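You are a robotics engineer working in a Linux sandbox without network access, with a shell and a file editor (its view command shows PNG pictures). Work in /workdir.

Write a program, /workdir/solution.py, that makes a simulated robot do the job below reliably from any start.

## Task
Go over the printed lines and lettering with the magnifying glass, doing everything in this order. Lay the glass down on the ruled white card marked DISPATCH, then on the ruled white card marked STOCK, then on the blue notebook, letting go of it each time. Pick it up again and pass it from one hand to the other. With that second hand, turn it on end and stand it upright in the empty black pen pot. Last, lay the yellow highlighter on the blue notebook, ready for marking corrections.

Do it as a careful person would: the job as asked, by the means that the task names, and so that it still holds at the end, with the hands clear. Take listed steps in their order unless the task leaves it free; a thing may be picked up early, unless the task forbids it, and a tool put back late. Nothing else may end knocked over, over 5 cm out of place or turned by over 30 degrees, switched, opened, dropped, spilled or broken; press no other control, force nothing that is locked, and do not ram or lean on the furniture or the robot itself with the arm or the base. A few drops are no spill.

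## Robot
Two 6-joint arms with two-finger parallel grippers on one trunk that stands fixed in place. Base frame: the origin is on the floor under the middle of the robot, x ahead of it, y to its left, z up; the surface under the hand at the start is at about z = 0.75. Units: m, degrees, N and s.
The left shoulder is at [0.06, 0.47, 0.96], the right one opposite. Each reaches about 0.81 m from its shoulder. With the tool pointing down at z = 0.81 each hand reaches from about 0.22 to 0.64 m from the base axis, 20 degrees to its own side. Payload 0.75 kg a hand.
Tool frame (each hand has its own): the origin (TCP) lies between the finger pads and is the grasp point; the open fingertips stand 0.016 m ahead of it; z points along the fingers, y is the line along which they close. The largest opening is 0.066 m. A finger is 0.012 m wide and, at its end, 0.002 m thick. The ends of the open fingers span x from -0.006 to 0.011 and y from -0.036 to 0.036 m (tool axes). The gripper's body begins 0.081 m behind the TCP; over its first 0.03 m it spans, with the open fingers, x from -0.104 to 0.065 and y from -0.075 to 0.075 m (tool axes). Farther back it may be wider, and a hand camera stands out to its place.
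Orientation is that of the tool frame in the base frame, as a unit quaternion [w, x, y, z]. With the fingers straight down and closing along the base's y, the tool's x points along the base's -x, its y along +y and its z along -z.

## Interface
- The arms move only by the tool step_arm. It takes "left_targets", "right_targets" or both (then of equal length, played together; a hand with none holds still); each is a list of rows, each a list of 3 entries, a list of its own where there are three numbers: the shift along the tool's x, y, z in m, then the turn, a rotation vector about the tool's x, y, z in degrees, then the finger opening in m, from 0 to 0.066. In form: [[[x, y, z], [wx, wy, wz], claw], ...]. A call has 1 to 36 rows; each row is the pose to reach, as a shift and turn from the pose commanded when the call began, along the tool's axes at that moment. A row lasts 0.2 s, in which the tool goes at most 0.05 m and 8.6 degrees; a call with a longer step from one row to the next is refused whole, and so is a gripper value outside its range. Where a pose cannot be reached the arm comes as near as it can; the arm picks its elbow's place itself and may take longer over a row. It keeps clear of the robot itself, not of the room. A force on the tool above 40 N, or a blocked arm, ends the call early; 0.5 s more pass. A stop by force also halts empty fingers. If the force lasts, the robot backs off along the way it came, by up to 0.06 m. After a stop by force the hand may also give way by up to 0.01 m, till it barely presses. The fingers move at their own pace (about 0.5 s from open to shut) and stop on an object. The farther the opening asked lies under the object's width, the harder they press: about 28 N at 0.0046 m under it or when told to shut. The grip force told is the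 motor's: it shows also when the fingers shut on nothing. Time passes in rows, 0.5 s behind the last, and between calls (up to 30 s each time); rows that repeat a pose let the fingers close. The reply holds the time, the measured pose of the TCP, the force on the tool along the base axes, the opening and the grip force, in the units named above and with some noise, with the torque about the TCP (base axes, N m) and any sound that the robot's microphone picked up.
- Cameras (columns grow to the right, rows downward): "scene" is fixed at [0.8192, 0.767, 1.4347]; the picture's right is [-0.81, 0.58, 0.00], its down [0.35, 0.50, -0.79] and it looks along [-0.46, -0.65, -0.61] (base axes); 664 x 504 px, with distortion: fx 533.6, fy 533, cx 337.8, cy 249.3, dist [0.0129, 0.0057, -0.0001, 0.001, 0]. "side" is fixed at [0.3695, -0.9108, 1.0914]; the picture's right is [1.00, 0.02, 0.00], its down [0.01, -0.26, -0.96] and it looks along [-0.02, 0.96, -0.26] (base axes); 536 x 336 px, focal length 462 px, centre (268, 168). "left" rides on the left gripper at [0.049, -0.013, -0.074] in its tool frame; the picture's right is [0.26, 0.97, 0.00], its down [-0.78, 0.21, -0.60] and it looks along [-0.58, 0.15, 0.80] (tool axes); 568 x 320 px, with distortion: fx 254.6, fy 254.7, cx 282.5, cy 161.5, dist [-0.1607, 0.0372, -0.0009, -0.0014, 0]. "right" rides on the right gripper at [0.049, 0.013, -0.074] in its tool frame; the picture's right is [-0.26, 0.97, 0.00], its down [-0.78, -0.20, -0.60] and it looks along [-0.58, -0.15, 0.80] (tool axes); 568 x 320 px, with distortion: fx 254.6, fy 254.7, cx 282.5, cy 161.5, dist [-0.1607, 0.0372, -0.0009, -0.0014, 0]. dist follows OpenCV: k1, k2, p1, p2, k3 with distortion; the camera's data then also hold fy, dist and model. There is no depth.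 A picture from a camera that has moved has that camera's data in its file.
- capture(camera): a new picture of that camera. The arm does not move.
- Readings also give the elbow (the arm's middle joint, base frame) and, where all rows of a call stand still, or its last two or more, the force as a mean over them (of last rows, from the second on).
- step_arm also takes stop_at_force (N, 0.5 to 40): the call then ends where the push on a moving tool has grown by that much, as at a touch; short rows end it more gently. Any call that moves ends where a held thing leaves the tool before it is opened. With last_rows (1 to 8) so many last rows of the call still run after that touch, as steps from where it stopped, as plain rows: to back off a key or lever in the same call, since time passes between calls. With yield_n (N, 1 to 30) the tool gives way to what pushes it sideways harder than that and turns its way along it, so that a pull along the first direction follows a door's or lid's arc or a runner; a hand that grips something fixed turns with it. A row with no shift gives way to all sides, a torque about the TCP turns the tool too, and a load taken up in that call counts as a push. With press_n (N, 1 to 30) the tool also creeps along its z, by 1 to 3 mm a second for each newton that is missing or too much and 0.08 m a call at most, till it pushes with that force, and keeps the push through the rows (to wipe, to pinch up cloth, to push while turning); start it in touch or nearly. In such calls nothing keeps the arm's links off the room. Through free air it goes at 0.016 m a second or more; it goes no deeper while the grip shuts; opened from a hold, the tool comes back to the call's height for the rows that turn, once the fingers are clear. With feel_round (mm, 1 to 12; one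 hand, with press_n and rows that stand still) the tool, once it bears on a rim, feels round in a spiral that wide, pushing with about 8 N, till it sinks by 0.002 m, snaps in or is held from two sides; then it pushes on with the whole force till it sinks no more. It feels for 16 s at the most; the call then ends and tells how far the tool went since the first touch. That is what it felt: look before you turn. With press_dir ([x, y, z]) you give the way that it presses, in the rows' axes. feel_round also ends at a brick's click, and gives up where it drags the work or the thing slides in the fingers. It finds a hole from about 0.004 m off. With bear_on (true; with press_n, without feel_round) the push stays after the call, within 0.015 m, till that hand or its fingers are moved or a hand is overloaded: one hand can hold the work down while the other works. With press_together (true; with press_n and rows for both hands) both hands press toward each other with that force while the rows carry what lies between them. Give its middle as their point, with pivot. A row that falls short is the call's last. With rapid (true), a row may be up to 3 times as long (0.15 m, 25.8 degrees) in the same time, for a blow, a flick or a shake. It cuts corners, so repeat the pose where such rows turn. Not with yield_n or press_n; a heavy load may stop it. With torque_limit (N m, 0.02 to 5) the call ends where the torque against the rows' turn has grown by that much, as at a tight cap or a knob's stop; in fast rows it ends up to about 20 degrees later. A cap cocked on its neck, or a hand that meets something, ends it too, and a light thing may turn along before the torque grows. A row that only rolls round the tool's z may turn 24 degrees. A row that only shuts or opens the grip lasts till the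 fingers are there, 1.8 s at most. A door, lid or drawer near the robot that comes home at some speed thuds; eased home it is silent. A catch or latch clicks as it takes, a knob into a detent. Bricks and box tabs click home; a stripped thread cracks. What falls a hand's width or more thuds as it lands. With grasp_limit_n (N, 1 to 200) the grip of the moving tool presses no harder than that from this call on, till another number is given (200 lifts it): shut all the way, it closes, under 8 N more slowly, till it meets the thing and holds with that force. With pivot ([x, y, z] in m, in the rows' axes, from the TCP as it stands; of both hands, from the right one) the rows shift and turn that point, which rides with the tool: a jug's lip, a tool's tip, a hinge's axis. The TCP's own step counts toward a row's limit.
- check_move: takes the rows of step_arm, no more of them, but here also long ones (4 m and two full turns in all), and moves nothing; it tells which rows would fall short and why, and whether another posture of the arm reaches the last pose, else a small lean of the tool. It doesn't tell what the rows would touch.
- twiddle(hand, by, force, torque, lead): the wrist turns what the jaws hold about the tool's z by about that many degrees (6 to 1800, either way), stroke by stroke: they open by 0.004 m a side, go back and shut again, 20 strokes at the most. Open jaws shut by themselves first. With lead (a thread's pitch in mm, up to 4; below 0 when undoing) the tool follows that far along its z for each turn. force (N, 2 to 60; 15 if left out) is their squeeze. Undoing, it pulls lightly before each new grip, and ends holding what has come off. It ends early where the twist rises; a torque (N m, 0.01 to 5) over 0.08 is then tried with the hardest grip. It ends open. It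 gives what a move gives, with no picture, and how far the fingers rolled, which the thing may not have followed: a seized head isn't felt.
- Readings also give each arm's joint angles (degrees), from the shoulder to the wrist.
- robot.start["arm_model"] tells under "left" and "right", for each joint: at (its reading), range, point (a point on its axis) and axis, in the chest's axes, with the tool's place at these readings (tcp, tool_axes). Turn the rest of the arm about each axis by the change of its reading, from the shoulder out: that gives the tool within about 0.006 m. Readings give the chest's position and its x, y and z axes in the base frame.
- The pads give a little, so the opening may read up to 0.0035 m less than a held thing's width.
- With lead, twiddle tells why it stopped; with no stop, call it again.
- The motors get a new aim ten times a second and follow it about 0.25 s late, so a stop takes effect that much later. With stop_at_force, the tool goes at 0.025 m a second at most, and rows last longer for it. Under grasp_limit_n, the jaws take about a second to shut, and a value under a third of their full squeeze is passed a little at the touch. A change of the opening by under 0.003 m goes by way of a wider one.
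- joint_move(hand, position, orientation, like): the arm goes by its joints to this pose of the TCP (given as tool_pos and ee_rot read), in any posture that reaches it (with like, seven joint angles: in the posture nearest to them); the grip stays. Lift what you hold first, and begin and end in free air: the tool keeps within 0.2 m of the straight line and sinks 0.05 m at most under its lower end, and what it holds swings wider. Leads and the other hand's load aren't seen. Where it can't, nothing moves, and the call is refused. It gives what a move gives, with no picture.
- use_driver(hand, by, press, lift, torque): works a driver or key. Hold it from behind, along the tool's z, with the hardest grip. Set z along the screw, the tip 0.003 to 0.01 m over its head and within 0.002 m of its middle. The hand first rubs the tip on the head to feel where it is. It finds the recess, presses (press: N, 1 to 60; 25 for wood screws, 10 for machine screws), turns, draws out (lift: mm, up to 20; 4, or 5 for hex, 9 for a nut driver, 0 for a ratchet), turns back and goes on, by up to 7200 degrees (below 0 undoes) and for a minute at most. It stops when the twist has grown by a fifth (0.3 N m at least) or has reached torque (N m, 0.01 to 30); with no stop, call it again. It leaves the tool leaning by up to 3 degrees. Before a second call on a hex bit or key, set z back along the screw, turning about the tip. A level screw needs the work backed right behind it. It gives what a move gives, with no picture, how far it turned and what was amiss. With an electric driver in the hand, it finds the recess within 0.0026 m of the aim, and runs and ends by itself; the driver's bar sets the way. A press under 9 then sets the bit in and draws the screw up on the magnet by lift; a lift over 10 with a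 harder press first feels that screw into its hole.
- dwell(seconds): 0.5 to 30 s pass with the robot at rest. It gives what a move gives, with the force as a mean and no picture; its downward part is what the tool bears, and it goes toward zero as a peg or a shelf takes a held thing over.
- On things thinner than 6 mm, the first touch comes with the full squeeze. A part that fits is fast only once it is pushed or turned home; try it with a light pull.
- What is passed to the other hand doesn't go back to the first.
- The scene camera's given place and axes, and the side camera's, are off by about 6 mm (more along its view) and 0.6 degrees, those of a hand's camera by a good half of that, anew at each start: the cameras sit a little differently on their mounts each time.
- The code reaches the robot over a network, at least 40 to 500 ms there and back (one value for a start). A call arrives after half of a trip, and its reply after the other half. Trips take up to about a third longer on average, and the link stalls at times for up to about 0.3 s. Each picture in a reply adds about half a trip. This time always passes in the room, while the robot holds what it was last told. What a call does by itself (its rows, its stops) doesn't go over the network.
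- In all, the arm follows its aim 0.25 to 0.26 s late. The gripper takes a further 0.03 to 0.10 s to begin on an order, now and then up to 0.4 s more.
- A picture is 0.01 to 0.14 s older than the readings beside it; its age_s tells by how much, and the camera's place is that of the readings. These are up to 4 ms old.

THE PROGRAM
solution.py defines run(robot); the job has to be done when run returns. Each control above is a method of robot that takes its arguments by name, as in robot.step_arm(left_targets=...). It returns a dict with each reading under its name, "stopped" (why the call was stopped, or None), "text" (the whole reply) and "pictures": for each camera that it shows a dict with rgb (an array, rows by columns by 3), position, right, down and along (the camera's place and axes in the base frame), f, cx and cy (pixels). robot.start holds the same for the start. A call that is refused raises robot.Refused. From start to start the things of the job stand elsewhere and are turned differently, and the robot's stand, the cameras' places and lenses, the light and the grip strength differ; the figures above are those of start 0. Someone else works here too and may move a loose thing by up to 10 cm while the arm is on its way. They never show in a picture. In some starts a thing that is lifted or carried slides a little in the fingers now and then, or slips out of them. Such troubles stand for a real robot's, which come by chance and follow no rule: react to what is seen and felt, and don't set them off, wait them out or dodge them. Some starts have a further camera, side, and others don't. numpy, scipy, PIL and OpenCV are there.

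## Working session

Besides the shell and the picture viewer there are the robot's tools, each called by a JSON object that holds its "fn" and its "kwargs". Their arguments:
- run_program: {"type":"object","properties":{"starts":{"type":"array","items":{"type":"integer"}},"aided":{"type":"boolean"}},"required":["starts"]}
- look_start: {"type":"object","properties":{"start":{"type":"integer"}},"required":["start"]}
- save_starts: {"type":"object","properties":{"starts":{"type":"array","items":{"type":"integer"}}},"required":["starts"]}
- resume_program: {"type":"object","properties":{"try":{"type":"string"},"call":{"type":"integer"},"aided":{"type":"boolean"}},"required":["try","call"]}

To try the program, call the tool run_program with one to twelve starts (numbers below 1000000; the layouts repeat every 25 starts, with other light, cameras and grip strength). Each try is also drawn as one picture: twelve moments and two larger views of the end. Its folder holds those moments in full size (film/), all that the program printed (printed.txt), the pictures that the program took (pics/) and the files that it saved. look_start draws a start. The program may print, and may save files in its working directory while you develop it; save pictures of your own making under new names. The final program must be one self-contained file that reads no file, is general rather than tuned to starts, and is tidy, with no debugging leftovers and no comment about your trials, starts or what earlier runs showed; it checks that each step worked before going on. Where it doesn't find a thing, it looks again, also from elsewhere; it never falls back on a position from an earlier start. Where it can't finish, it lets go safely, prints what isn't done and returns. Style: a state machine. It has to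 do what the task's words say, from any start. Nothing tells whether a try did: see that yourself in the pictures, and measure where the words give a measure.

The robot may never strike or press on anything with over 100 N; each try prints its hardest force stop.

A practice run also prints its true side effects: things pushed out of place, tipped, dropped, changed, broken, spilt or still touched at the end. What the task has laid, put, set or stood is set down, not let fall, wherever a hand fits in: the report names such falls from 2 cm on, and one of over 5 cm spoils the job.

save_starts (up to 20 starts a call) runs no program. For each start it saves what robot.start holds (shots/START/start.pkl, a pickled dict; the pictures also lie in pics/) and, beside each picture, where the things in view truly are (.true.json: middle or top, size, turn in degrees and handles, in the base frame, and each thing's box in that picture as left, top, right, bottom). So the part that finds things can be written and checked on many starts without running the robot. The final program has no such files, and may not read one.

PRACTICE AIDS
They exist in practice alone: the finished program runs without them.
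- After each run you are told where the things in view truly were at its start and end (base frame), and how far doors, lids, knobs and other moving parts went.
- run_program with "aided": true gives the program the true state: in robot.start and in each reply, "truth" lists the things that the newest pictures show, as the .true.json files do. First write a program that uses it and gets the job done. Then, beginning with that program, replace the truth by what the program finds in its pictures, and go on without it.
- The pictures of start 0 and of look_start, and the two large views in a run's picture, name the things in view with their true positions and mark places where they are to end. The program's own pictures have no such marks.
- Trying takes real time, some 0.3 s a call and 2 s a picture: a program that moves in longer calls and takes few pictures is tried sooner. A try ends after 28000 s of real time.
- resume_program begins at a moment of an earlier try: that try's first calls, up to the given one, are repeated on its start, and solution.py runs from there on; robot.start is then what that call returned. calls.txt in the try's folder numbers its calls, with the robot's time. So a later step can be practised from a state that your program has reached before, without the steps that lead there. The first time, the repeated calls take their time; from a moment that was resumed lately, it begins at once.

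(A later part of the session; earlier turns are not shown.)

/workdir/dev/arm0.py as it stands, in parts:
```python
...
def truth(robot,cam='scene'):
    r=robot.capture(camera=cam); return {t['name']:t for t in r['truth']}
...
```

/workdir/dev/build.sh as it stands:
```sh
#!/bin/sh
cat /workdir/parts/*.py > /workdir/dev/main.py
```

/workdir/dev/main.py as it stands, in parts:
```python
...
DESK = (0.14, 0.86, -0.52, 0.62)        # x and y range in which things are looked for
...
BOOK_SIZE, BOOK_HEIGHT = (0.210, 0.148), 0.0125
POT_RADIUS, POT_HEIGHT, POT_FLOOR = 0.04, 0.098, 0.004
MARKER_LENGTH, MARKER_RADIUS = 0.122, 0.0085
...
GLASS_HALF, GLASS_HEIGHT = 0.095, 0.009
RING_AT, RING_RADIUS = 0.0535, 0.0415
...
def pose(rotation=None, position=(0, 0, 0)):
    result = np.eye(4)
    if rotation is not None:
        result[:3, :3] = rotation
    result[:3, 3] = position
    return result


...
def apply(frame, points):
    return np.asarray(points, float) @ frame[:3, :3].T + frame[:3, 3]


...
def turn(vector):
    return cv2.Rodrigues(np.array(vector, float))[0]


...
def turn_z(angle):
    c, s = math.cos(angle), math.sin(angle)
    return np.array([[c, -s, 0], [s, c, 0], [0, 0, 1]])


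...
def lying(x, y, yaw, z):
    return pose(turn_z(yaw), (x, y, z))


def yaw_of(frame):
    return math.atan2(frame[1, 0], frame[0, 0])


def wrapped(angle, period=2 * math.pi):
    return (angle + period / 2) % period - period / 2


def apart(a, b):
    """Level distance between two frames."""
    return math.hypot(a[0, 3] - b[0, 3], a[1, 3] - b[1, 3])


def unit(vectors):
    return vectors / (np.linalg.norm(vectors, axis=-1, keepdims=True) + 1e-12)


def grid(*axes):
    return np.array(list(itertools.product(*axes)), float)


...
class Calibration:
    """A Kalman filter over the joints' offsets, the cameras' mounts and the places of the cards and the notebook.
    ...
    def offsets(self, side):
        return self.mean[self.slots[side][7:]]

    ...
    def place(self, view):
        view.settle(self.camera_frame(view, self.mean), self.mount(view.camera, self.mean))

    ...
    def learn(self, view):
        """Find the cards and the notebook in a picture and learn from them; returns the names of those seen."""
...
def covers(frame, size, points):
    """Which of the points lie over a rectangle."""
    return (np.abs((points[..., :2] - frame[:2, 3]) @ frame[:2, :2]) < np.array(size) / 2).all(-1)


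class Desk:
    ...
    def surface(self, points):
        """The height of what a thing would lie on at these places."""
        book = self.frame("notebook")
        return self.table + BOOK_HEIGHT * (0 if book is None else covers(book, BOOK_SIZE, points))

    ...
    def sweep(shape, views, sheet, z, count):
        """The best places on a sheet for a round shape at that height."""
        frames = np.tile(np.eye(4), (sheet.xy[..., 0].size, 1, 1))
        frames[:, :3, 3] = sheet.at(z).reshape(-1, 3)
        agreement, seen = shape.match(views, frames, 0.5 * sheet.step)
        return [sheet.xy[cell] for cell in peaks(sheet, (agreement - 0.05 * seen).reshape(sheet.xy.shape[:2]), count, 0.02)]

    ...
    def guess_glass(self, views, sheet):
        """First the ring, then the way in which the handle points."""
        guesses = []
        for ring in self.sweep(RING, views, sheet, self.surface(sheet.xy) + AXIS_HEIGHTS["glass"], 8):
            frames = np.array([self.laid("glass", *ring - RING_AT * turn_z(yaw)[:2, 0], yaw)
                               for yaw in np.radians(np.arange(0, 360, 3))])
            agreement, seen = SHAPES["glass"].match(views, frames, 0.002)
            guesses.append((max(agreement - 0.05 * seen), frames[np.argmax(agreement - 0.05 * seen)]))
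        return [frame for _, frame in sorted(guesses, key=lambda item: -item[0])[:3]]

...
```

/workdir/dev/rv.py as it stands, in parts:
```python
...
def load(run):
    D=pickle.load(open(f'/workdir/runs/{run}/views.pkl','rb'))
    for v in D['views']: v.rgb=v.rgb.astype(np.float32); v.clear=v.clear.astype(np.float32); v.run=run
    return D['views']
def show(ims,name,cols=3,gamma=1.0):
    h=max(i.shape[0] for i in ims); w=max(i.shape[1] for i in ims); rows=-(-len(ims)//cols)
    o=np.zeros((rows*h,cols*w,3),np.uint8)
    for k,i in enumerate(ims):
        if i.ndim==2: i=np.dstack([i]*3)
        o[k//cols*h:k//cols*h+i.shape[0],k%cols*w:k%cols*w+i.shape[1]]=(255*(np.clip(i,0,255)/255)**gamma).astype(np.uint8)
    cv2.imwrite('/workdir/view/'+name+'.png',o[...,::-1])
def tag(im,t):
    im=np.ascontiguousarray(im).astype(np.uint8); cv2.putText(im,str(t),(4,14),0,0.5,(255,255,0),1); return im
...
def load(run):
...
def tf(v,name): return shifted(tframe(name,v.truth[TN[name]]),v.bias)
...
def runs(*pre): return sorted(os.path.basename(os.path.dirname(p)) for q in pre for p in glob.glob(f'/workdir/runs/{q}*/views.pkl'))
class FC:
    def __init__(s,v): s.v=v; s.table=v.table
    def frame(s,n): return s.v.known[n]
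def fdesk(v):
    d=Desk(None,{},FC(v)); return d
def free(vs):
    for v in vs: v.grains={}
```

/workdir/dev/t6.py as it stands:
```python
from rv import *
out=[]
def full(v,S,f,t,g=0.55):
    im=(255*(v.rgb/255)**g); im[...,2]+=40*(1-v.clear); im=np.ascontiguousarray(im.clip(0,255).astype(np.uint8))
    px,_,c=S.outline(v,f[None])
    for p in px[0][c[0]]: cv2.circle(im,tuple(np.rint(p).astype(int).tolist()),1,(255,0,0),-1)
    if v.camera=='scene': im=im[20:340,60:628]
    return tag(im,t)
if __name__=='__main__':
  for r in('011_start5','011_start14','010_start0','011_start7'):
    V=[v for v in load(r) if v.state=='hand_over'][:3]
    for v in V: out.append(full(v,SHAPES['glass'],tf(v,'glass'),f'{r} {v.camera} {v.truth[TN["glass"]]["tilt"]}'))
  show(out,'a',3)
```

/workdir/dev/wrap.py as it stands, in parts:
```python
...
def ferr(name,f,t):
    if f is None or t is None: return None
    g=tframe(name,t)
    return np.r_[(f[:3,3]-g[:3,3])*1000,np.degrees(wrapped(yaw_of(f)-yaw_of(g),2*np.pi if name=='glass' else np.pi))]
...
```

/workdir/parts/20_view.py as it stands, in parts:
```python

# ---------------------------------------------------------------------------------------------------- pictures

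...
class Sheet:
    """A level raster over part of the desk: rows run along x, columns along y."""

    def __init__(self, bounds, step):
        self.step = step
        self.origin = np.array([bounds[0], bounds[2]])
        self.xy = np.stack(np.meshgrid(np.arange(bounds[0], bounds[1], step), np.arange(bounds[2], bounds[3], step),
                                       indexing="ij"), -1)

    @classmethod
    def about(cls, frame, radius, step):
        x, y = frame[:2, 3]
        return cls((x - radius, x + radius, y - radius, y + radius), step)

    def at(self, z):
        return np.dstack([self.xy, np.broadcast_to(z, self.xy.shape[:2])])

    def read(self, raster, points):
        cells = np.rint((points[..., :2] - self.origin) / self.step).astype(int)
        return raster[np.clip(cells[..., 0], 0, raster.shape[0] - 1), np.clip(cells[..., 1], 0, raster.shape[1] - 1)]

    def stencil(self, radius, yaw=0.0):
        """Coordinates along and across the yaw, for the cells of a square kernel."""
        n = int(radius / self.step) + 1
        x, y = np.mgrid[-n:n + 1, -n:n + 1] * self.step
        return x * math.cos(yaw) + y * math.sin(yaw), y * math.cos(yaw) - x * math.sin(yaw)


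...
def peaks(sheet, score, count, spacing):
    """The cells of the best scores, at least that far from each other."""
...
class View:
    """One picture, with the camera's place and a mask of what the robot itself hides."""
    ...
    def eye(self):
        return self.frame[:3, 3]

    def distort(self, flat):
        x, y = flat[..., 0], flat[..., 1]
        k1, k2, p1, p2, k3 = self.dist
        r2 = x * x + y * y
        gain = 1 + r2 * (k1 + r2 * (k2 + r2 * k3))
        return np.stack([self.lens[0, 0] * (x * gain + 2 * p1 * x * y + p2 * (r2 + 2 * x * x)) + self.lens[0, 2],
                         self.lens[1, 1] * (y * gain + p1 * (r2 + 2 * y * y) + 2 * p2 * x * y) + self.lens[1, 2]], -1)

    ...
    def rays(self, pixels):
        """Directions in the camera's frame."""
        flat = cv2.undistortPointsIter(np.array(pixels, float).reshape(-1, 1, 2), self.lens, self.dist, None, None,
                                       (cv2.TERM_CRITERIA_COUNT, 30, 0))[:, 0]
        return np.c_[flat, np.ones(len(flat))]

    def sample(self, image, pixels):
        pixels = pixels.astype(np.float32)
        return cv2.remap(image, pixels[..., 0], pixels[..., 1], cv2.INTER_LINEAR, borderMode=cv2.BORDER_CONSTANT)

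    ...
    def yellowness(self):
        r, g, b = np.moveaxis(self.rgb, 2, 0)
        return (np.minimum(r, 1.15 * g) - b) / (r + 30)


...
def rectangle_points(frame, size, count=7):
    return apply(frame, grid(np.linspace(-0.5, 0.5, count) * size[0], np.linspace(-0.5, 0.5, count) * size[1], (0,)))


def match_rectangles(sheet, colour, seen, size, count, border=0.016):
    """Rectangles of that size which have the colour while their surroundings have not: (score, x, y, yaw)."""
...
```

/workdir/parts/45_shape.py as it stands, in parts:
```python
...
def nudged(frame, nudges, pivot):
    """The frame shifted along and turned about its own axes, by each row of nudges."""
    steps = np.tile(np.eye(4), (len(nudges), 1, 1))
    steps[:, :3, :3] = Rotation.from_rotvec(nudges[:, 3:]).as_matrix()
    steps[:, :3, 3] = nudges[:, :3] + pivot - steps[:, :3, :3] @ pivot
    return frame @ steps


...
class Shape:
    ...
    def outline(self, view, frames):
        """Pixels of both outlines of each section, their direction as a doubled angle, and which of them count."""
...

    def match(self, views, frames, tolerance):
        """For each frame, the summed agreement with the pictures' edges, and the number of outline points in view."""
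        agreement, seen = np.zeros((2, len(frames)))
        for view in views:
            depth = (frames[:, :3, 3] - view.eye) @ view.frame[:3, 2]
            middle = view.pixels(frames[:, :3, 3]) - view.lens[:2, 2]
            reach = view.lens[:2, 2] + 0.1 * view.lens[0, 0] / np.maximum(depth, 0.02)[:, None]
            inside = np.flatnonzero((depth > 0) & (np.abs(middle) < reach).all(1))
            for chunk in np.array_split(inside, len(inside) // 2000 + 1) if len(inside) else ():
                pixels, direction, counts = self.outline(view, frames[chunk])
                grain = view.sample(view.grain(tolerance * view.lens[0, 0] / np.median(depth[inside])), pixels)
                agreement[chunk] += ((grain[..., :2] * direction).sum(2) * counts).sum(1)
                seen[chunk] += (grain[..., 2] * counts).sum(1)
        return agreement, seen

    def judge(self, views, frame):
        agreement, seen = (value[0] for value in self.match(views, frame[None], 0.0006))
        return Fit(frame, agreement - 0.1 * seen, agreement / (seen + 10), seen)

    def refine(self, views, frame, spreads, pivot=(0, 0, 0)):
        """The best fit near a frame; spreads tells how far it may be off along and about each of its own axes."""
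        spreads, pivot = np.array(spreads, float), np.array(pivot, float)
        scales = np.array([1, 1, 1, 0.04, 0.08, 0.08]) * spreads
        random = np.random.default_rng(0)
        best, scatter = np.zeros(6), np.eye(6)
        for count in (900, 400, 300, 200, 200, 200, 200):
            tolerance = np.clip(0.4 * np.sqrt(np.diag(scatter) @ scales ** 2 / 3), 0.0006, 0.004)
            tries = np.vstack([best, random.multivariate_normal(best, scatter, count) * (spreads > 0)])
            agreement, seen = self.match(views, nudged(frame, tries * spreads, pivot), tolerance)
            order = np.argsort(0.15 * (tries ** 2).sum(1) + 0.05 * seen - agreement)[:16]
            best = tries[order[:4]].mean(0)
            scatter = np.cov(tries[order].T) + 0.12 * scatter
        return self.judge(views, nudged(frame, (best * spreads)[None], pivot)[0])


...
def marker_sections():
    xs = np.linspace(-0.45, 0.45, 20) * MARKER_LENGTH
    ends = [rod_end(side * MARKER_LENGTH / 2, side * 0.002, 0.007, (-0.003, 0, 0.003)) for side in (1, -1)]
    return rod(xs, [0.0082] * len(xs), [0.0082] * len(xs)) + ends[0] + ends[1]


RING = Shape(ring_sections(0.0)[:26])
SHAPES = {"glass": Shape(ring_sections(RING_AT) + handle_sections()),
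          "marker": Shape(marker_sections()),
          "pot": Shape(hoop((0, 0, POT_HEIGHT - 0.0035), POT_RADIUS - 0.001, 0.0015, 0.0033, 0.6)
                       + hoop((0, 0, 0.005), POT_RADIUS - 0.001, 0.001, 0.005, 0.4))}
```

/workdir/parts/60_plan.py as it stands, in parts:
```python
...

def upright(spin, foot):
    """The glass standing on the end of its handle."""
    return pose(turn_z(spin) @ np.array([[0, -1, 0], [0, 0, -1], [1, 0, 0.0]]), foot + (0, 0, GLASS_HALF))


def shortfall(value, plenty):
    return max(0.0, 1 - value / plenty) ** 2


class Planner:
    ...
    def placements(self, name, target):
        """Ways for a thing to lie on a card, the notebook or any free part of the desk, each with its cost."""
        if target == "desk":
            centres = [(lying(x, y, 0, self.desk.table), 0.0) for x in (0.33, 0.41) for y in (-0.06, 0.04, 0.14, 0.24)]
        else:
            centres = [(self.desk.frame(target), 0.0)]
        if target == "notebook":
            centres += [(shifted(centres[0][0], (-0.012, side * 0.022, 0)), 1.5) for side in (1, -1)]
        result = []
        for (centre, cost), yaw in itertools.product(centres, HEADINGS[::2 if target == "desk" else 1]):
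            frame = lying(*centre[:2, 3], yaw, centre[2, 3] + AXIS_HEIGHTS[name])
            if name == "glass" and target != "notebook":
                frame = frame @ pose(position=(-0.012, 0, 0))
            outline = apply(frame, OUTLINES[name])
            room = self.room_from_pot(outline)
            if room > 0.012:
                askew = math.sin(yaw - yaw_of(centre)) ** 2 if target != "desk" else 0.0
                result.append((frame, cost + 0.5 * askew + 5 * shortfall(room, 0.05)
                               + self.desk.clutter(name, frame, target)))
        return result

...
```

View /workdir/view/a.png

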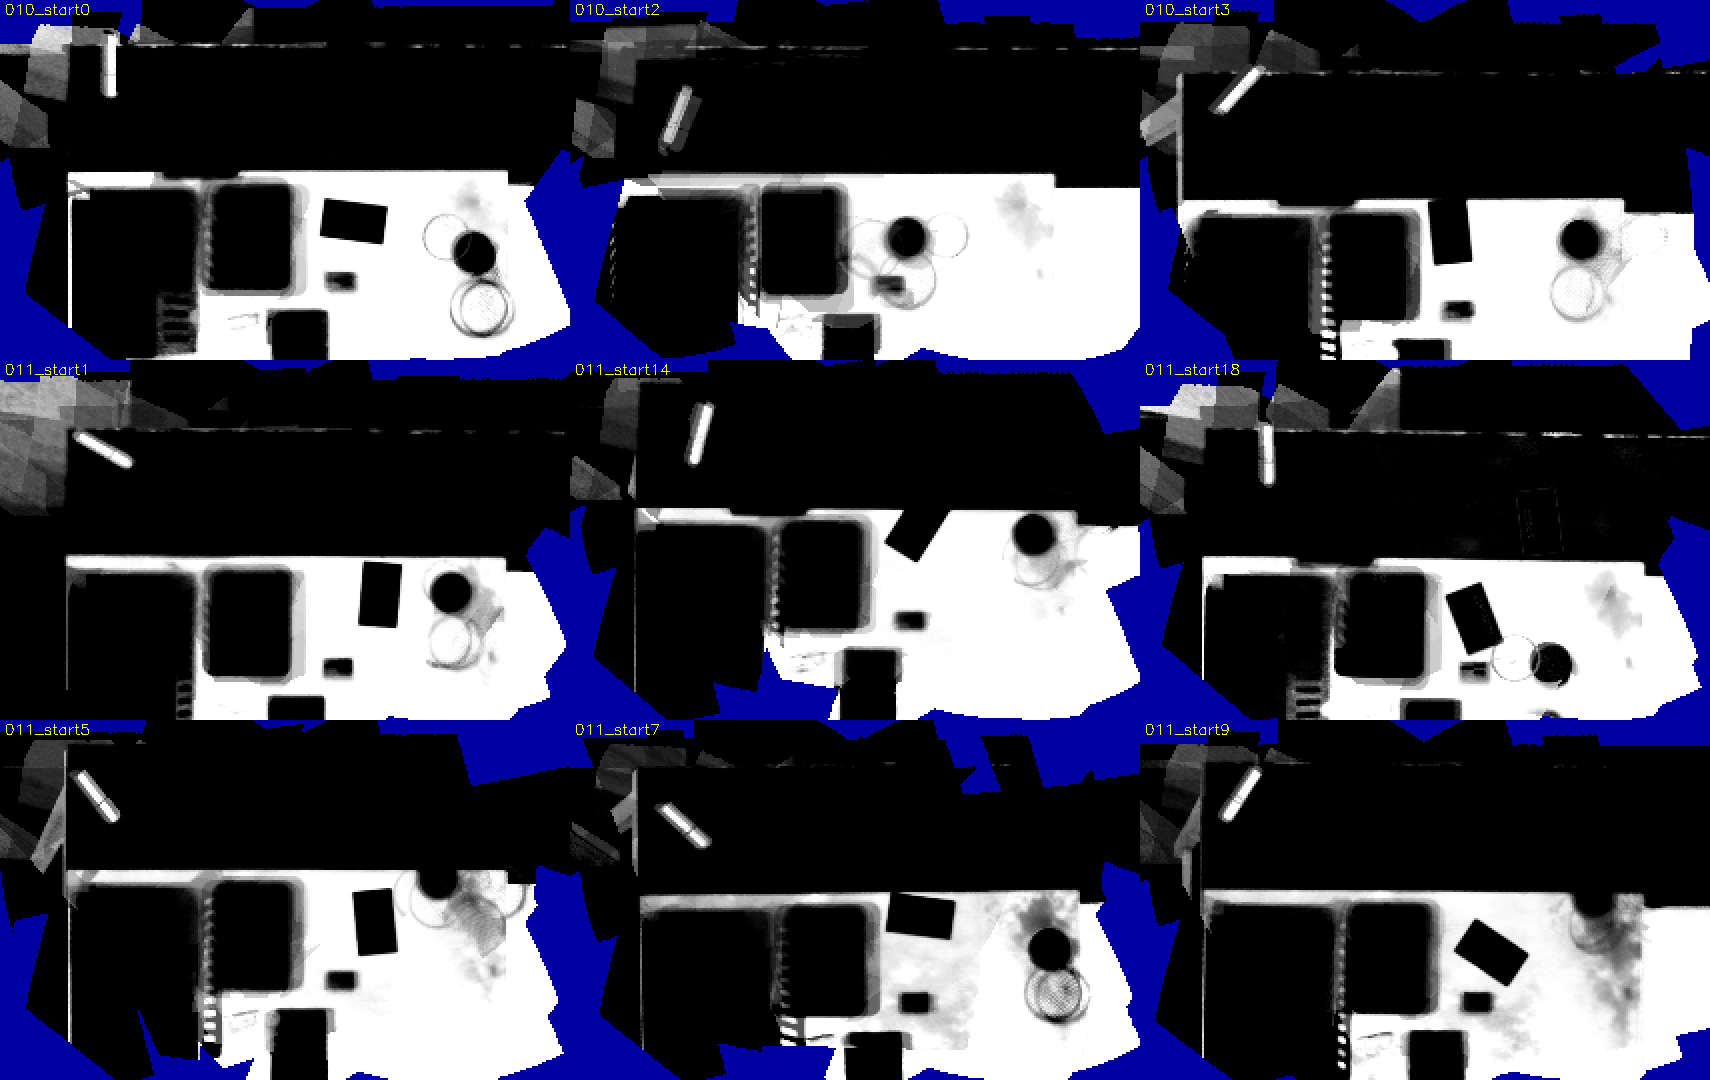

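```bash
cd /workdir; python3 - <<'E'
p='parts/45_shape.py'; s=open(p).read()
old=s[s.index('    def match(self'):s.index('    def judge')]
new='''    def match(self, views, frames, tolerance, steep=-1.0):
        """For each frame, the summed agreement with the pictures' edges, and the number of outline points in view.

        A camera counts only where the sine of its elevation is above steep.
        """
        agreement, seen = np.zeros((2, len(frames)))
        for view in views:
            sight = frames[:, :3, 3] - view.eye
            depth = sight @ view.frame[:3, 2]
            middle = view.pixels(frames[:, :3, 3]) - view.lens[:2, 2]
            reach = view.lens[:2, 2] + 0.1 * view.lens[0, 0] / np.maximum(depth, 0.02)[:, None]
            inside = np.flatnonzero((depth > 0) & (np.abs(middle) < reach).all(1) & (-unit(sight)[:, 2] >= steep))
            for chunk in np.array_split(inside, len(inside) // 1000 + 1) if len(inside) else ():
                pixels, direction, counts = self.outline(view, frames[chunk])
                grain = view.sample(view.grain(tolerance * view.lens[0, 0] / np.median(depth[inside])), pixels)
                agreement[chunk] += ((grain[..., :2] * direction).sum(2) * counts).sum(1)
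                seen[chunk] += (grain[..., 2] * counts).sum(1)
        return agreement, seen

    def rank(self, views, frames, tolerance, steep=-1.0):
        agreement, seen = self.match(views, frames, tolerance, steep)
        return agreement - 0.05 * seen

'''
s=s.replace(old,new)
s=s.replace('''            agreement, seen = self.match(views, nudged(frame, tries * spreads, pivot), tolerance)
            order = np.argsort(0.15 * (tries ** 2).sum(1) + 0.05 * seen - agreement)[:16]
''','''            scores = self.rank(views, nudged(frame, tries * spreads, pivot), tolerance)
            order = np.argsort(0.15 * (tries ** 2).sum(1) - scores)[:16]
''')
s=s.replace("side * 0.002, 0.007, (-0.003, 0, 0.003))","side * 0.002, 0.007, np.linspace(-0.004, 0.004, 5))")
open(p,'w').write(s)
E
cat > parts/50_desk.py <<'E'


# ---------------------------------------------------------------------------------------------------- the desk

AXIS_HEIGHTS = {"glass": GLASS_HEIGHT, "marker": MARKER_RADIUS, "pot": 0.0}
FOOTPRINTS = {**Calibration.SIZES, "marker": (MARKER_LENGTH, 2 * MARKER_RADIUS)}
SPREADS = {"glass": (0.004, 0.004, 0.002, 0, 0.02, 0.05), "marker": (0.005, 0.004, 0.001, 0, 0, 0.08),
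           "pot": (0.004, 0.004, 0.001, 0, 0, 0)}
STEEP = 0.45                            # seen more flatly than this, any level edge looks like a ring
GOOD_FIT = 0.3


def covers(frame, size, points):
    """Which of the points lie over a rectangle."""
    return (np.abs((points[..., :2] - frame[:2, 3]) @ frame[:2, :2]) < np.array(size) / 2).all(-1)


def mosaic(views, images, points):
    """The mean of the views' images at the points, and where any of them looks down on these."""
    total, count = np.zeros((2, *points.shape[:2]))
    for view, image in zip(views, images):
        values, seen = view.look(image, points)
        seen &= unit(view.eye - points)[..., 2] > STEEP
        total += values * seen
        count += seen
    return total / np.maximum(count, 1), count > 0


def upright(spin, foot, lean=(0, 0, 0)):
    """The glass standing on the end of its handle; lean is a turn about that end."""
    rotation = turn(lean) @ turn_z(spin) @ np.array([[0, -1, 0], [0, 0, -1], [1, 0, 0.0]])
    return pose(rotation, foot + GLASS_HALF * rotation[:, 0])


class Desk:
    """What is known of the things on the desk, and how they are found in pictures."""

    def __init__(self, robot, arms, calibration):
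        self.robot, self.arms, self.calibration = robot, arms, calibration
        self.frames = {}
        self.glass_in_pot = False
        self.sheet = Sheet(DESK, 0.004)
        self.clutter = np.zeros(self.sheet.xy.shape[:2], bool)
        self.clutter_room = self.room_map(self.clutter)

    @property
    def table(self):
        return self.calibration.table

    def frame(self, name):
        return self.calibration.frame(name) if name in Calibration.SIZES else self.frames.get(name)

    def look(self, camera):
        view = View(camera, self.robot.capture(camera=camera)["pictures"][camera], self.arms)
        view.landmarks = self.calibration.learn(view)
        return view

    def surface(self, points):
        """The height of what a thing would lie on at these places."""
        book = self.frame("notebook")
        return self.table + BOOK_HEIGHT * (0 if book is None else covers(book, BOOK_SIZE, points))

    def laid(self, name, x, y, yaw):
        return lying(x, y, yaw, self.surface(np.array((x, y))) + AXIS_HEIGHTS[name])

    # What is in the way.

    def map_clutter(self, views):
        """Whatever covers the desk's wood, other than the things of the job."""
        wood, seen = mosaic(views, [np.clip((view.yellowness() - 0.12) / 0.15, 0, 1) for view in views],
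                            self.sheet.at(self.table))
        count, labels, stats, _ = cv2.connectedComponentsWithStats((wood > 0.5).astype(np.uint8))
        top = np.zeros(wood.shape, np.uint8)
        if count > 1:
            cells = np.argwhere(labels == 1 + np.argmax(stats[1:, cv2.CC_STAT_AREA]))
            cv2.fillConvexPoly(top, cv2.convexHull(cells[:, ::-1].astype(np.int32)), 1)
        clutter = (top > 0) & seen & (wood < 0.3)
        for name in self.calibration.known:
            clutter &= ~covers(self.frame(name), np.add(FOOTPRINTS[name], 0.012), self.sheet.xy)
        if "pot" in self.frames:
            clutter &= np.linalg.norm(self.sheet.xy - self.frames["pot"][:2, 3], axis=2) > POT_RADIUS + 0.01
        self.clutter = cv2.morphologyEx(clutter.astype(np.uint8), cv2.MORPH_OPEN, np.ones((4, 4), np.uint8)) > 0
        self.clutter_room = self.room_map(self.clutter)

    def room_map(self, taken):
        return np.minimum(cv2.distanceTransform((~taken).astype(np.uint8), cv2.DIST_L2, 3) * self.sheet.step, 1.0)

    def free_room(self, *ignored):
        """A map of the distance to the clutter and to the flat things of the job."""
        taken = self.clutter.copy()
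        for name, size in FOOTPRINTS.items():
            if name not in ignored and self.frame(name) is not None:
                taken |= covers(self.frame(name), size, self.sheet.xy)
        return self.room_map(taken)

    # Things that lie or stand on the desk.

    @staticmethod
    def sweep(shape, views, sheet, z, count):
        """The best places on a sheet for a round shape at that height."""
        frames = np.tile(np.eye(4), (sheet.xy[..., 0].size, 1, 1))
        frames[:, :3, 3] = sheet.at(z).reshape(-1, 3)
        scores = shape.rank(views, frames, 0.5 * sheet.step, STEEP).reshape(sheet.xy.shape[:2])
        return [sheet.xy[cell] for cell in peaks(sheet, scores, count, 0.025) if scores[cell] > 1]

    def guess_pot(self, views, bounds):
        return [lying(x, y, 0, self.table) for x, y in self.sweep(SHAPES["pot"], views, Sheet(bounds, 0.006), self.table, 3)]

    def guess_glass(self, views, bounds):
        """First the ring, then the way in which the handle points."""
        sheet, guesses = Sheet(bounds, 0.004), []
        for ring in self.sweep(RING, views, sheet, self.surface(sheet.xy) + GLASS_HEIGHT, 10):
            if not self.under_pot(ring):
                frames = np.array([self.laid("glass", *ring - RING_AT * turn_z(yaw)[:2, 0], yaw)
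                                   for yaw in np.radians(np.arange(0, 360, 3))])
                scores = SHAPES["glass"].rank(views, frames, 0.002, STEEP)
                guesses.append((scores.max(), frames[scores.argmax()]))
        return [frame for _, frame in sorted(guesses, key=lambda item: -item[0])[:3]]

    def guess_marker(self, views, bounds):
        sheet = Sheet(bounds, 0.004)
        colour, seen = mosaic(views, [np.clip((view.yellowness() - 0.25) / 0.45, 0, 1) for view in views],
                              sheet.at(self.surface(sheet.xy) + MARKER_RADIUS))
        return [self.laid("marker", x, y, yaw)
                for score, x, y, yaw in match_rectangles(sheet, colour, seen, FOOTPRINTS["marker"], 4, 0.008) if score > 0.1]

    def under_pot(self, place):
        return "pot" in self.frames and np.linalg.norm(place[:2] - self.frames["pot"][:2, 3]) < 1.5 * POT_RADIUS

    @staticmethod
    def yellow_edge(views, frame):
        """How much yellower each half of the highlighter is than the desk on all its four sides."""
        zones = [grid(side * np.linspace(0.01, 0.045, 8), (-0.003, 0, 0.003), (0,)) for side in (1, -1)]
        zones += [grid(np.linspace(-0.04, 0.04, 8), side * np.array((0.018, 0.021, 0.024)), (0,)) for side in (1, -1)]
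        zones += [grid(side * np.linspace(0.071, 0.085, 8), (-0.003, 0, 0.003), (0,)) for side in (1, -1)]
        colour, seen = mosaic(views, [view.yellowness() for view in views], apply(frame, np.array(zones)))
        means = np.where(seen.any(1), (colour * seen).sum(1) / np.maximum(seen.sum(1), 1), np.nan)
        return np.fmin(*means[:2]) - np.fmax.reduce(means[2:], initial=0.0)

    def credible(self, name, views, fit):
        if fit.quality < GOOD_FIT or fit.evidence < (30 if name != "marker" else 10):
            return False
        if name == "glass":
            return not self.under_pot(apply(fit.frame, (RING_AT, 0, 0)))
        return name == "pot" or self.yellow_edge(views, fit.frame) > 0.08

    def find(self, name, views, radius=None):
        """The frame of the pot, the glass or the highlighter, or None; with a radius, only near where it last was."""
        last, bounds = self.frames.get(name), DESK
        if radius:
            bounds = np.repeat(last[:2, 3], 2) + (-radius, radius, -radius, radius)
        guess = {"pot": self.guess_pot, "glass": self.guess_glass, "marker": self.guess_marker}[name]
        guesses = guess(views, bounds) + ([] if last is None else [last])
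        fits = [SHAPES[name].refine(views, frame, SPREADS[name]) for frame in guesses]
        fits = [fit for fit in fits if self.credible(name, views, fit)]
        if not fits:
            return None
        frame = max(fits, key=lambda fit: fit.evidence).frame
        if name == "marker" and last is not None and frame[:3, 0] @ last[:3, 0] < 0:
            frame = frame @ pose(turn_z(math.pi))
        self.frames[name] = frame
        return frame
E
python3 - <<'E'
p='/workdir/parts/60_plan.py'; s=open(p).read()
a=s.index('def upright'); b=s.index('def shortfall'); s=s[:a]+s[b:]; open(p,'w').write(s)
p='/workdir/parts/20_view.py'; s=open(p).read()
a=s.index('    @classmethod\n    def about'); b=s.index('    def at(self'); s=s[:a]+s[b:]; open(p,'w').write(s)
E
sh dev/build.sh; cd dev; sed -i 's/def __init__(s,v): s.v=v; s.table=v.table/def __init__(s,v): s.v=v; s.table=v.table; s.known={n for n in Calibration.SIZES if v.known[n] is not None}/' rv.py; cat > t5.py <<'E'
from rv import *
import sys
R={}
def fits(d,name,v):
    g={"pot": d.guess_pot, "glass": d.guess_glass, "marker": d.guess_marker}[name]([v],DESK)
    return sorted((SHAPES[name].refine([v],f,SPREADS[name]) for f in g),key=lambda f:-f.evidence)
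for r in runs(*sys.argv[1:]):
    for i,v in enumerate(load(r)):
      if v.loads['left'][0] or v.loads['right'][0] or (v.camera!='scene' and v.eye[2]<0.87): continue
      for name in('glass','marker','pot'):
        d=fdesk(v); T=tf(v,name)
        if name!='pot': d.frames['pot']=tf(v,'pot')
        if name=='glass' and T[2,3]>0.8: continue
        F=fits(d,name,v)
        ok=lambda f:apart(f.frame,T)<0.016 and (name=='pot' or abs(wrapped(yaw_of(f.frame)-yaw_of(T),np.pi if name=='marker' else 2*np.pi))<0.17)
        g=SHAPES[name].refine([v],T,SPREADS[name])
        C=[f for f in F if d.credible(name,[v],f)]
        k=name,v.camera=='scene'
        vis=g.seen/{'glass':138,'marker':50,'pot':128}[name]
        res='ok' if C and ok(C[0]) else 'wrong' if C else 'none'
        R.setdefault(k,[]).append((vis,g.quality,res))
        if res=='wrong' or (res=='none' and vis>0.8 and v.camera!='scene'): print(r,i,v.camera,v.state,name,res,f'vis {vis:.2f} q {g.quality:.2f} el {unit(v.eye-T[:3,3])[2]:.2f}',*([f'wrong d={apart(C[0].frame,T)*1000:.0f} q={C[0].quality:.2f} ev={C[0].evidence:.0f}',C[0].frame[:2,3]] if C else []),round(d.yellow_edge([v],(C[0] if C else g).frame),2) if name=='marker' else '')
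      free([v])
from collections import Counter
for k,x in R.items(): print(k,Counter((vis>0.8,res) for vis,q,res in x),np.percentile([q for vis,q,_ in x if vis>0.8],(0,10,50,90)))
E
time python3 t5.py 010 011
```

```text
010_start0 9 left survey glass wrong vis 0.61 q 0.63 el 0.96 wrong d=21 q=0.53 ev=51 [0.35 0.12] 
010_start2 3 right survey glass wrong vis 1.00 q 0.28 el 0.62 wrong d=33 q=0.47 ev=56 [0.32 0.  ] 
010_start2 5 right survey marker wrong vis 1.00 q 0.31 el 0.74 wrong d=27 q=0.64 ev=33 [ 0.38 -0.28] 0.51
010_start2 22 right check_laid pot wrong vis 0.00 q 0.00 el 0.56 wrong d=418 q=0.34 ev=32 [ 0.41 -0.21] 
010_start2 23 right grasp marker wrong vis 0.60 q 0.32 el 0.59 wrong d=23 q=0.54 ev=18 [ 0.36 -0.29] 0.47
010_start3 8 left survey glass wrong vis 0.38 q 0.47 el 0.70 wrong d=83 q=0.45 ev=30 [0.54 0.08] 
010_start3 10 left survey glass wrong vis 0.82 q 0.37 el 0.67 wrong d=88 q=0.35 ev=37 [0.53 0.1 ] 
010_start3 30 left check_stood pot none vis 0.87 q 0.33 el 0.93 
011_start1 18 left grasp pot wrong vis 0.23 q 0.50 el 0.59 wrong d=142 q=0.36 ev=32 [0.65 0.25] 
011_start1 31 right check_laid pot wrong vis 0.00 q 0.00 el 0.46 wrong d=588 q=0.33 ev=32 [ 0.45 -0.19] 
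011_start14 9 left survey glass wrong vis 0.53 q 0.66 el 0.93 wrong d=32 q=0.50 ev=44 [0.35 0.11] 
011_start18 1 right survey pot wrong vis 0.24 q 0.42 el 0.48 wrong d=384 q=0.31 ev=31 [0.4  0.13] 
011_start18 2 right survey glass wrong vis 0.51 q 0.39 el 0.50 wrong d=98 q=0.35 ev=31 [0.35 0.12] 
011_start18 9 left survey pot wrong vis 0.07 q 0.27 el 0.64 wrong d=388 q=0.34 ev=32 [0.4  0.13] 
011_start18 13 left locate pot wrong vis 0.00 q 0.00 el 0.59 wrong d=386 q=0.34 ev=32 [0.4  0.13] 
011_start18 17 left check_laid pot wrong vis 0.10 q 0.40 el 0.60 wrong d=188 q=0.32 ev=32 [0.69 0.12] 
011_start18 18 left grasp glass wrong vis 0.81 q 0.48 el 0.77 wrong d=56 q=0.44 ev=45 [0.64 0.1 ] 
011_start18 26 right grasp marker wrong vis 0.58 q 0.61 el 0.63 wrong d=36 q=0.62 ev=21 [ 0.29 -0.27] 0.25
011_start5 5 right survey glass wrong vis 0.38 q 0.59 el 0.87 wrong d=106 q=0.42 ev=34 [ 0.26 -0.02] 
011_start5 13 left locate pot wrong vis 0.21 q 0.33 el 0.63 wrong d=364 q=0.36 ev=32 [0.28 0.03] 
011_start7 9 left survey glass wrong vis 0.42 q 0.57 el 0.92 wrong d=71 q=0.46 ev=36 [0.36 0.15] 
011_start9 1 right survey glass wrong vis 0.75 q 0.44 el 0.91 wrong d=86 q=0.34 ev=37 [ 0.41 -0.01] 
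011_start9 9 left survey glass wrong vis 0.73 q 0.58 el 0.91 wrong d=83 q=0.46 ev=54 [ 0.41 -0.01] 
('glass', True) Counter({(np.True_, 'ok'): 16, (np.False_, 'none'): 1, (np.False_, 'ok'): 1}) [0.39 0.42 0.45 0.5 ]
('marker', True) Counter({(np.True_, 'ok'): 17, (np.True_, 'none'): 3, (np.False_, 'none'): 3, (np.False_, 'ok'): 2}) [0.58 0.59 0.67 0.69]
('pot', True) Counter({(np.True_, 'ok'): 23, (np.True_, 'none'): 1, (np.False_, 'none'): 1}) [0.28 0.37 0.45 0.58]
('glass', False) Counter({(np.True_, 'ok'): 68, (np.False_, 'ok'): 43, (np.False_, 'none'): 38, (np.False_, 'wrong'): 8, (np.True_, 'wrong'): 3}) [0.28 0.39 0.52 0.61]
('marker', False) Counter({(np.False_, 'none'): 131, (np.True_, 'ok'): 41, (np.False_, 'ok'): 13, (np.False_, 'wrong'): 2, (np.True_, 'wrong'): 1}) [0.31 0.52 0.66 0.7 ]
('pot', False) Counter({(np.False_, 'none'): 140, (np.True_, 'ok'): 32, (np.False_, 'wrong'): 8, (np.False_, 'ok'): 7, (np.True_, 'none'): 1}) [0.33 0.47 0.54 0.6 ]
real	8m59.866s
user	7m56.047s
sys	0m33.438s
```

```bash
cd /workdir/dev; grep -v "^   true\|lower" ../runs/010_start2/log.txt | cut -c1-200 | head -30; cat > t9.py <<'E'
from t6 import *
A=load('010_start2'); print(A[0].bias)
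for i in(1,2,3,4,5,22,23,35):
    v=A[i]; im=full(v,SHAPES['marker'],tf(v,'marker'),f'{i} {v.camera} {v.landmarks}')
    f=tf(v,'notebook'); f[2,3]+=0.006
    for p in v.pixels(rectangle_points(f,BOOK_SIZE,2)): cv2.circle(im,tuple(np.rint(p).astype(int).tolist()),3,(0,255,0),-1)
    f=A[i if i>12 else 12].known['notebook']
    for p in v.pixels(rectangle_points(f,BOOK_SIZE,2)): cv2.circle(im,tuple(np.rint(p).astype(int).tolist()),3,(255,0,255),-1)
    out.append(im)
show(out,'a',3)
E
python3 t9.py
```

```text
survey done=0 call=0 t=0 cpu=1
   look 0 scene ds
   look 1 right d
   look 2 right n
   look 3 right n
   look 4 right n
   look 5 right 
   look 6 left 
   look 7 left d
   look 8 left dn
   look 9 left dn
   look 10 left d
   look 11 left d
   look 12 scene dn
   cal dispatch [3.2 6.1 0.6 0.7] stock [3.9 5.5 0.6 0.2] notebook [21.3 10.2  6.8 -0.1] tab 0.7503 [ 1.   0.1 -0.2 -4.3 -0.5  4.6] [ 0.8  0.3  0.  -2.3 -2.2  0.3]
locate done=0 call=28 t=59 cpu=17
   look 13 left d
choose_grip done=0 call=30 t=64 cpu=18
   grip left [   0.    0. -100.] 1 ['dispatch', 'stock', 'notebook']
grasp done=0 call=30 t=64 cpu=18
   look 14 left 
   claw left 0.05 -> 0.0187
carry done=0 call=41 t=83 cpu=20
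   look 15 left s
lay done=0 call=43 t=86 cpu=21
   claw left 0.0184 -> 0.0287
check_laid done=0 call=54 t=103 cpu=21
   ! moved dispatch card [0.435, 0.212, 0.75] 98.0 -> [0.431, 0.214, 0.75] 98.0
   look 16 left ds
choose_grip done=1 call=56 t=105 cpu=22
[0.   0.01 0.  ]
```

View /workdir/view/a.png

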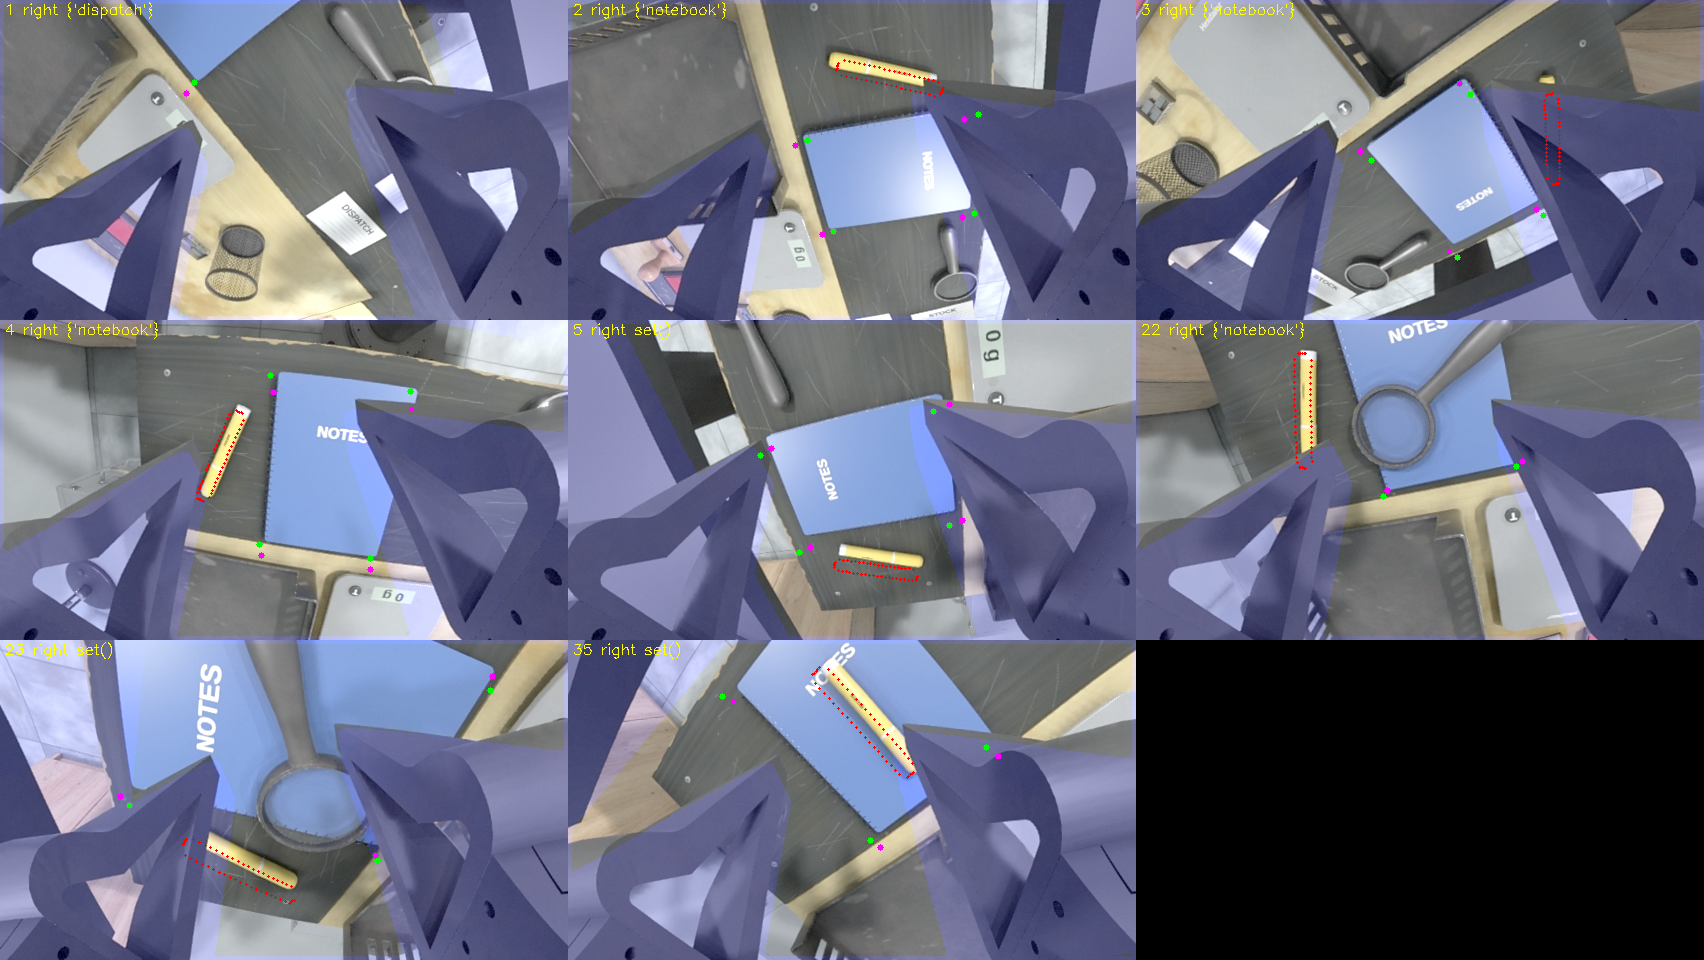

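```bash
cd /workdir/dev; cat > tc.py <<'E'
from t6 import *
import sys
def replay(r,verbose=False,states=('survey',)):
    A=[v for v in load(r) if v.state in states]; cal=Calibration(); w0=cal.weigh; a0=cal.absorb; ims=[]
    def absorb(view,name,guess,edges):
        S=[]
        def weigh(*a):
            x=w0(*a); S.append(round(x[2],1)); return x
        cal.weigh=weigh; ok=a0(view,name,guess,edges)
        if verbose: print('   ',name,len(edges),[tuple(e.normal.astype(int).tolist()) for e in edges],S,ok,ferr(name,cal.frame(name),view.truth[TN[name]]))
        for e in edges: view.drawn.append(view.distort(e.rays[:,:2]))
        return ok
    cal.absorb=absorb
    for i,v in enumerate(A):
        v.drawn=[]
        if verbose: print(i,v.camera)
        cal.learn(v)
        if verbose and v.camera!='scene': print('      ',np.degrees(cal.offsets(v.camera)),np.degrees(cal.mean[cal.slots[v.camera][:3]]))
    return A,cal
if __name__=='__main__':
    A,cal=replay(sys.argv[1],True)
    for i,v in enumerate(A):
        if v.camera=='scene': continue
        im=np.ascontiguousarray((255*(v.rgb/255)**0.7).astype(np.uint8))
        for a,b in v.drawn: cv2.line(im,tuple(np.rint(a).astype(int).tolist()),tuple(np.rint(b).astype(int).tolist()),(255,0,0),1)
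        out.append(tag(im,i))
    show(out,'a',3)
E
python3 tc.py 010_start2
```

```text
0 scene
    notebook 4 [(1, 0), (0, 1), (-1, 0), (0, -1)] [69.2] False None
    dispatch 4 [(1, 0), (0, 1), (-1, 0), (0, -1)] [0.5] True [3.6  1.19 0.22 0.42]
    stock 4 [(1, 0), (0, 1), (-1, 0), (0, -1)] [4.0] True [ 0.75  1.91 -0.18 -0.01]
1 right
    dispatch 3 [(0, 1), (-1, 0), (0, -1)] [1.0, 1.7] True [-4.52 -3.14  0.08  0.44]
       [ 0.03  0.16  0.06 -1.51 -0.04 -0.62] [ 0.02 -0.02 -0.02]
2 right
    notebook 3 [(1, 0), (0, 1), (0, -1)] [4.1] True [ 4.45 -4.89  6.76 -0.63]
       [ 0.33  0.26  0.16 -2.58 -0.85 -0.01] [ 0.13 -0.06 -0.05]
3 right
    notebook 4 [(1, 0), (0, 1), (-1, 0), (0, -1)] [31.2, 82.2] True [36.69  7.65  7.03  1.68]
       [ 0.31  0.29  0.2  -1.65 -2.34  0.13] [ 0.75 -0.47 -0.35]
4 right
    notebook 3 [(1, 0), (-1, 0), (0, -1)] [4.5, 47.0] True [ 3.11  6.02  6.36 -0.99]
       [ 0.54  0.29  0.06 -2.38 -2.17  0.66] [ 0.74 -0.52 -0.37]
5 right
    notebook 3 [(0, 1), (-1, 0), (0, -1)] [27.9, 41.2] False [ 3.11  6.02  6.36 -0.99]
       [ 0.54  0.29  0.06 -2.38 -2.17  0.66] [ 0.74 -0.52 -0.37]
6 left
       [0. 0. 0. 0. 0. 0.] [0. 0. 0.]
7 left
    dispatch 4 [(1, 0), (0, 1), (-1, 0), (0, -1)] [3.5, 7.7] True [2.73 8.79 0.33 0.27]
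       [ 0.13  0.16 -0.05 -4.03 -0.88  3.34] [ 0.1   0.08 -0.02]
8 left
    dispatch 4 [(1, 0), (0, 1), (-1, 0), (0, -1)] [0.5, 1.3] True [3.5  8.46 0.16 0.34]
    notebook 2 [(1, 0), (0, 1)] [0.2, 5060.9] True [-28.09 -21.92   6.36  89.38]
       [ 0.44  0.07 -0.07 -4.29 -0.52  3.82] [ 0.01  0.1  -0.03]
9 left
    notebook 4 [(1, 0), (0, 1), (-1, 0), (0, -1)] [0.7, 10362.0] True [ 8.67 12.63  6.29 -0.26]
    dispatch 3 [(0, 1), (-1, 0), (0, -1)] [0.1, 2.4] True [2.85 6.61 0.41 0.69]
       [ 0.82  0.01 -0.16 -4.2  -0.47  4.53] [ 0.2  -0.05 -0.14]
10 left
    dispatch 4 [(1, 0), (0, 1), (-1, 0), (0, -1)] [0.4, 1.4] True [3.2  6.17 0.4  0.72]
       [ 0.91  0.09 -0.12 -4.24 -0.59  4.57] [ 0.22 -0.08 -0.17]
11 left
    dispatch 4 [(1, 0), (0, 1), (-1, 0), (0, -1)] [0.4, 0.8] True [3.38 6.37 0.44 0.71]
       [ 0.95  0.14 -0.18 -4.31 -0.53  4.61] [ 0.14 -0.08 -0.17]
12 scene
    notebook 3 [(1, 0), (0, 1), (0, -1)] [1.2, 45.7] True [21.21 10.42  6.74 -0.16]
    dispatch 4 [(1, 0), (0, 1), (-1, 0), (0, -1)] [0.2, 0.3] True [3.22 6.12 0.56 0.67]
```

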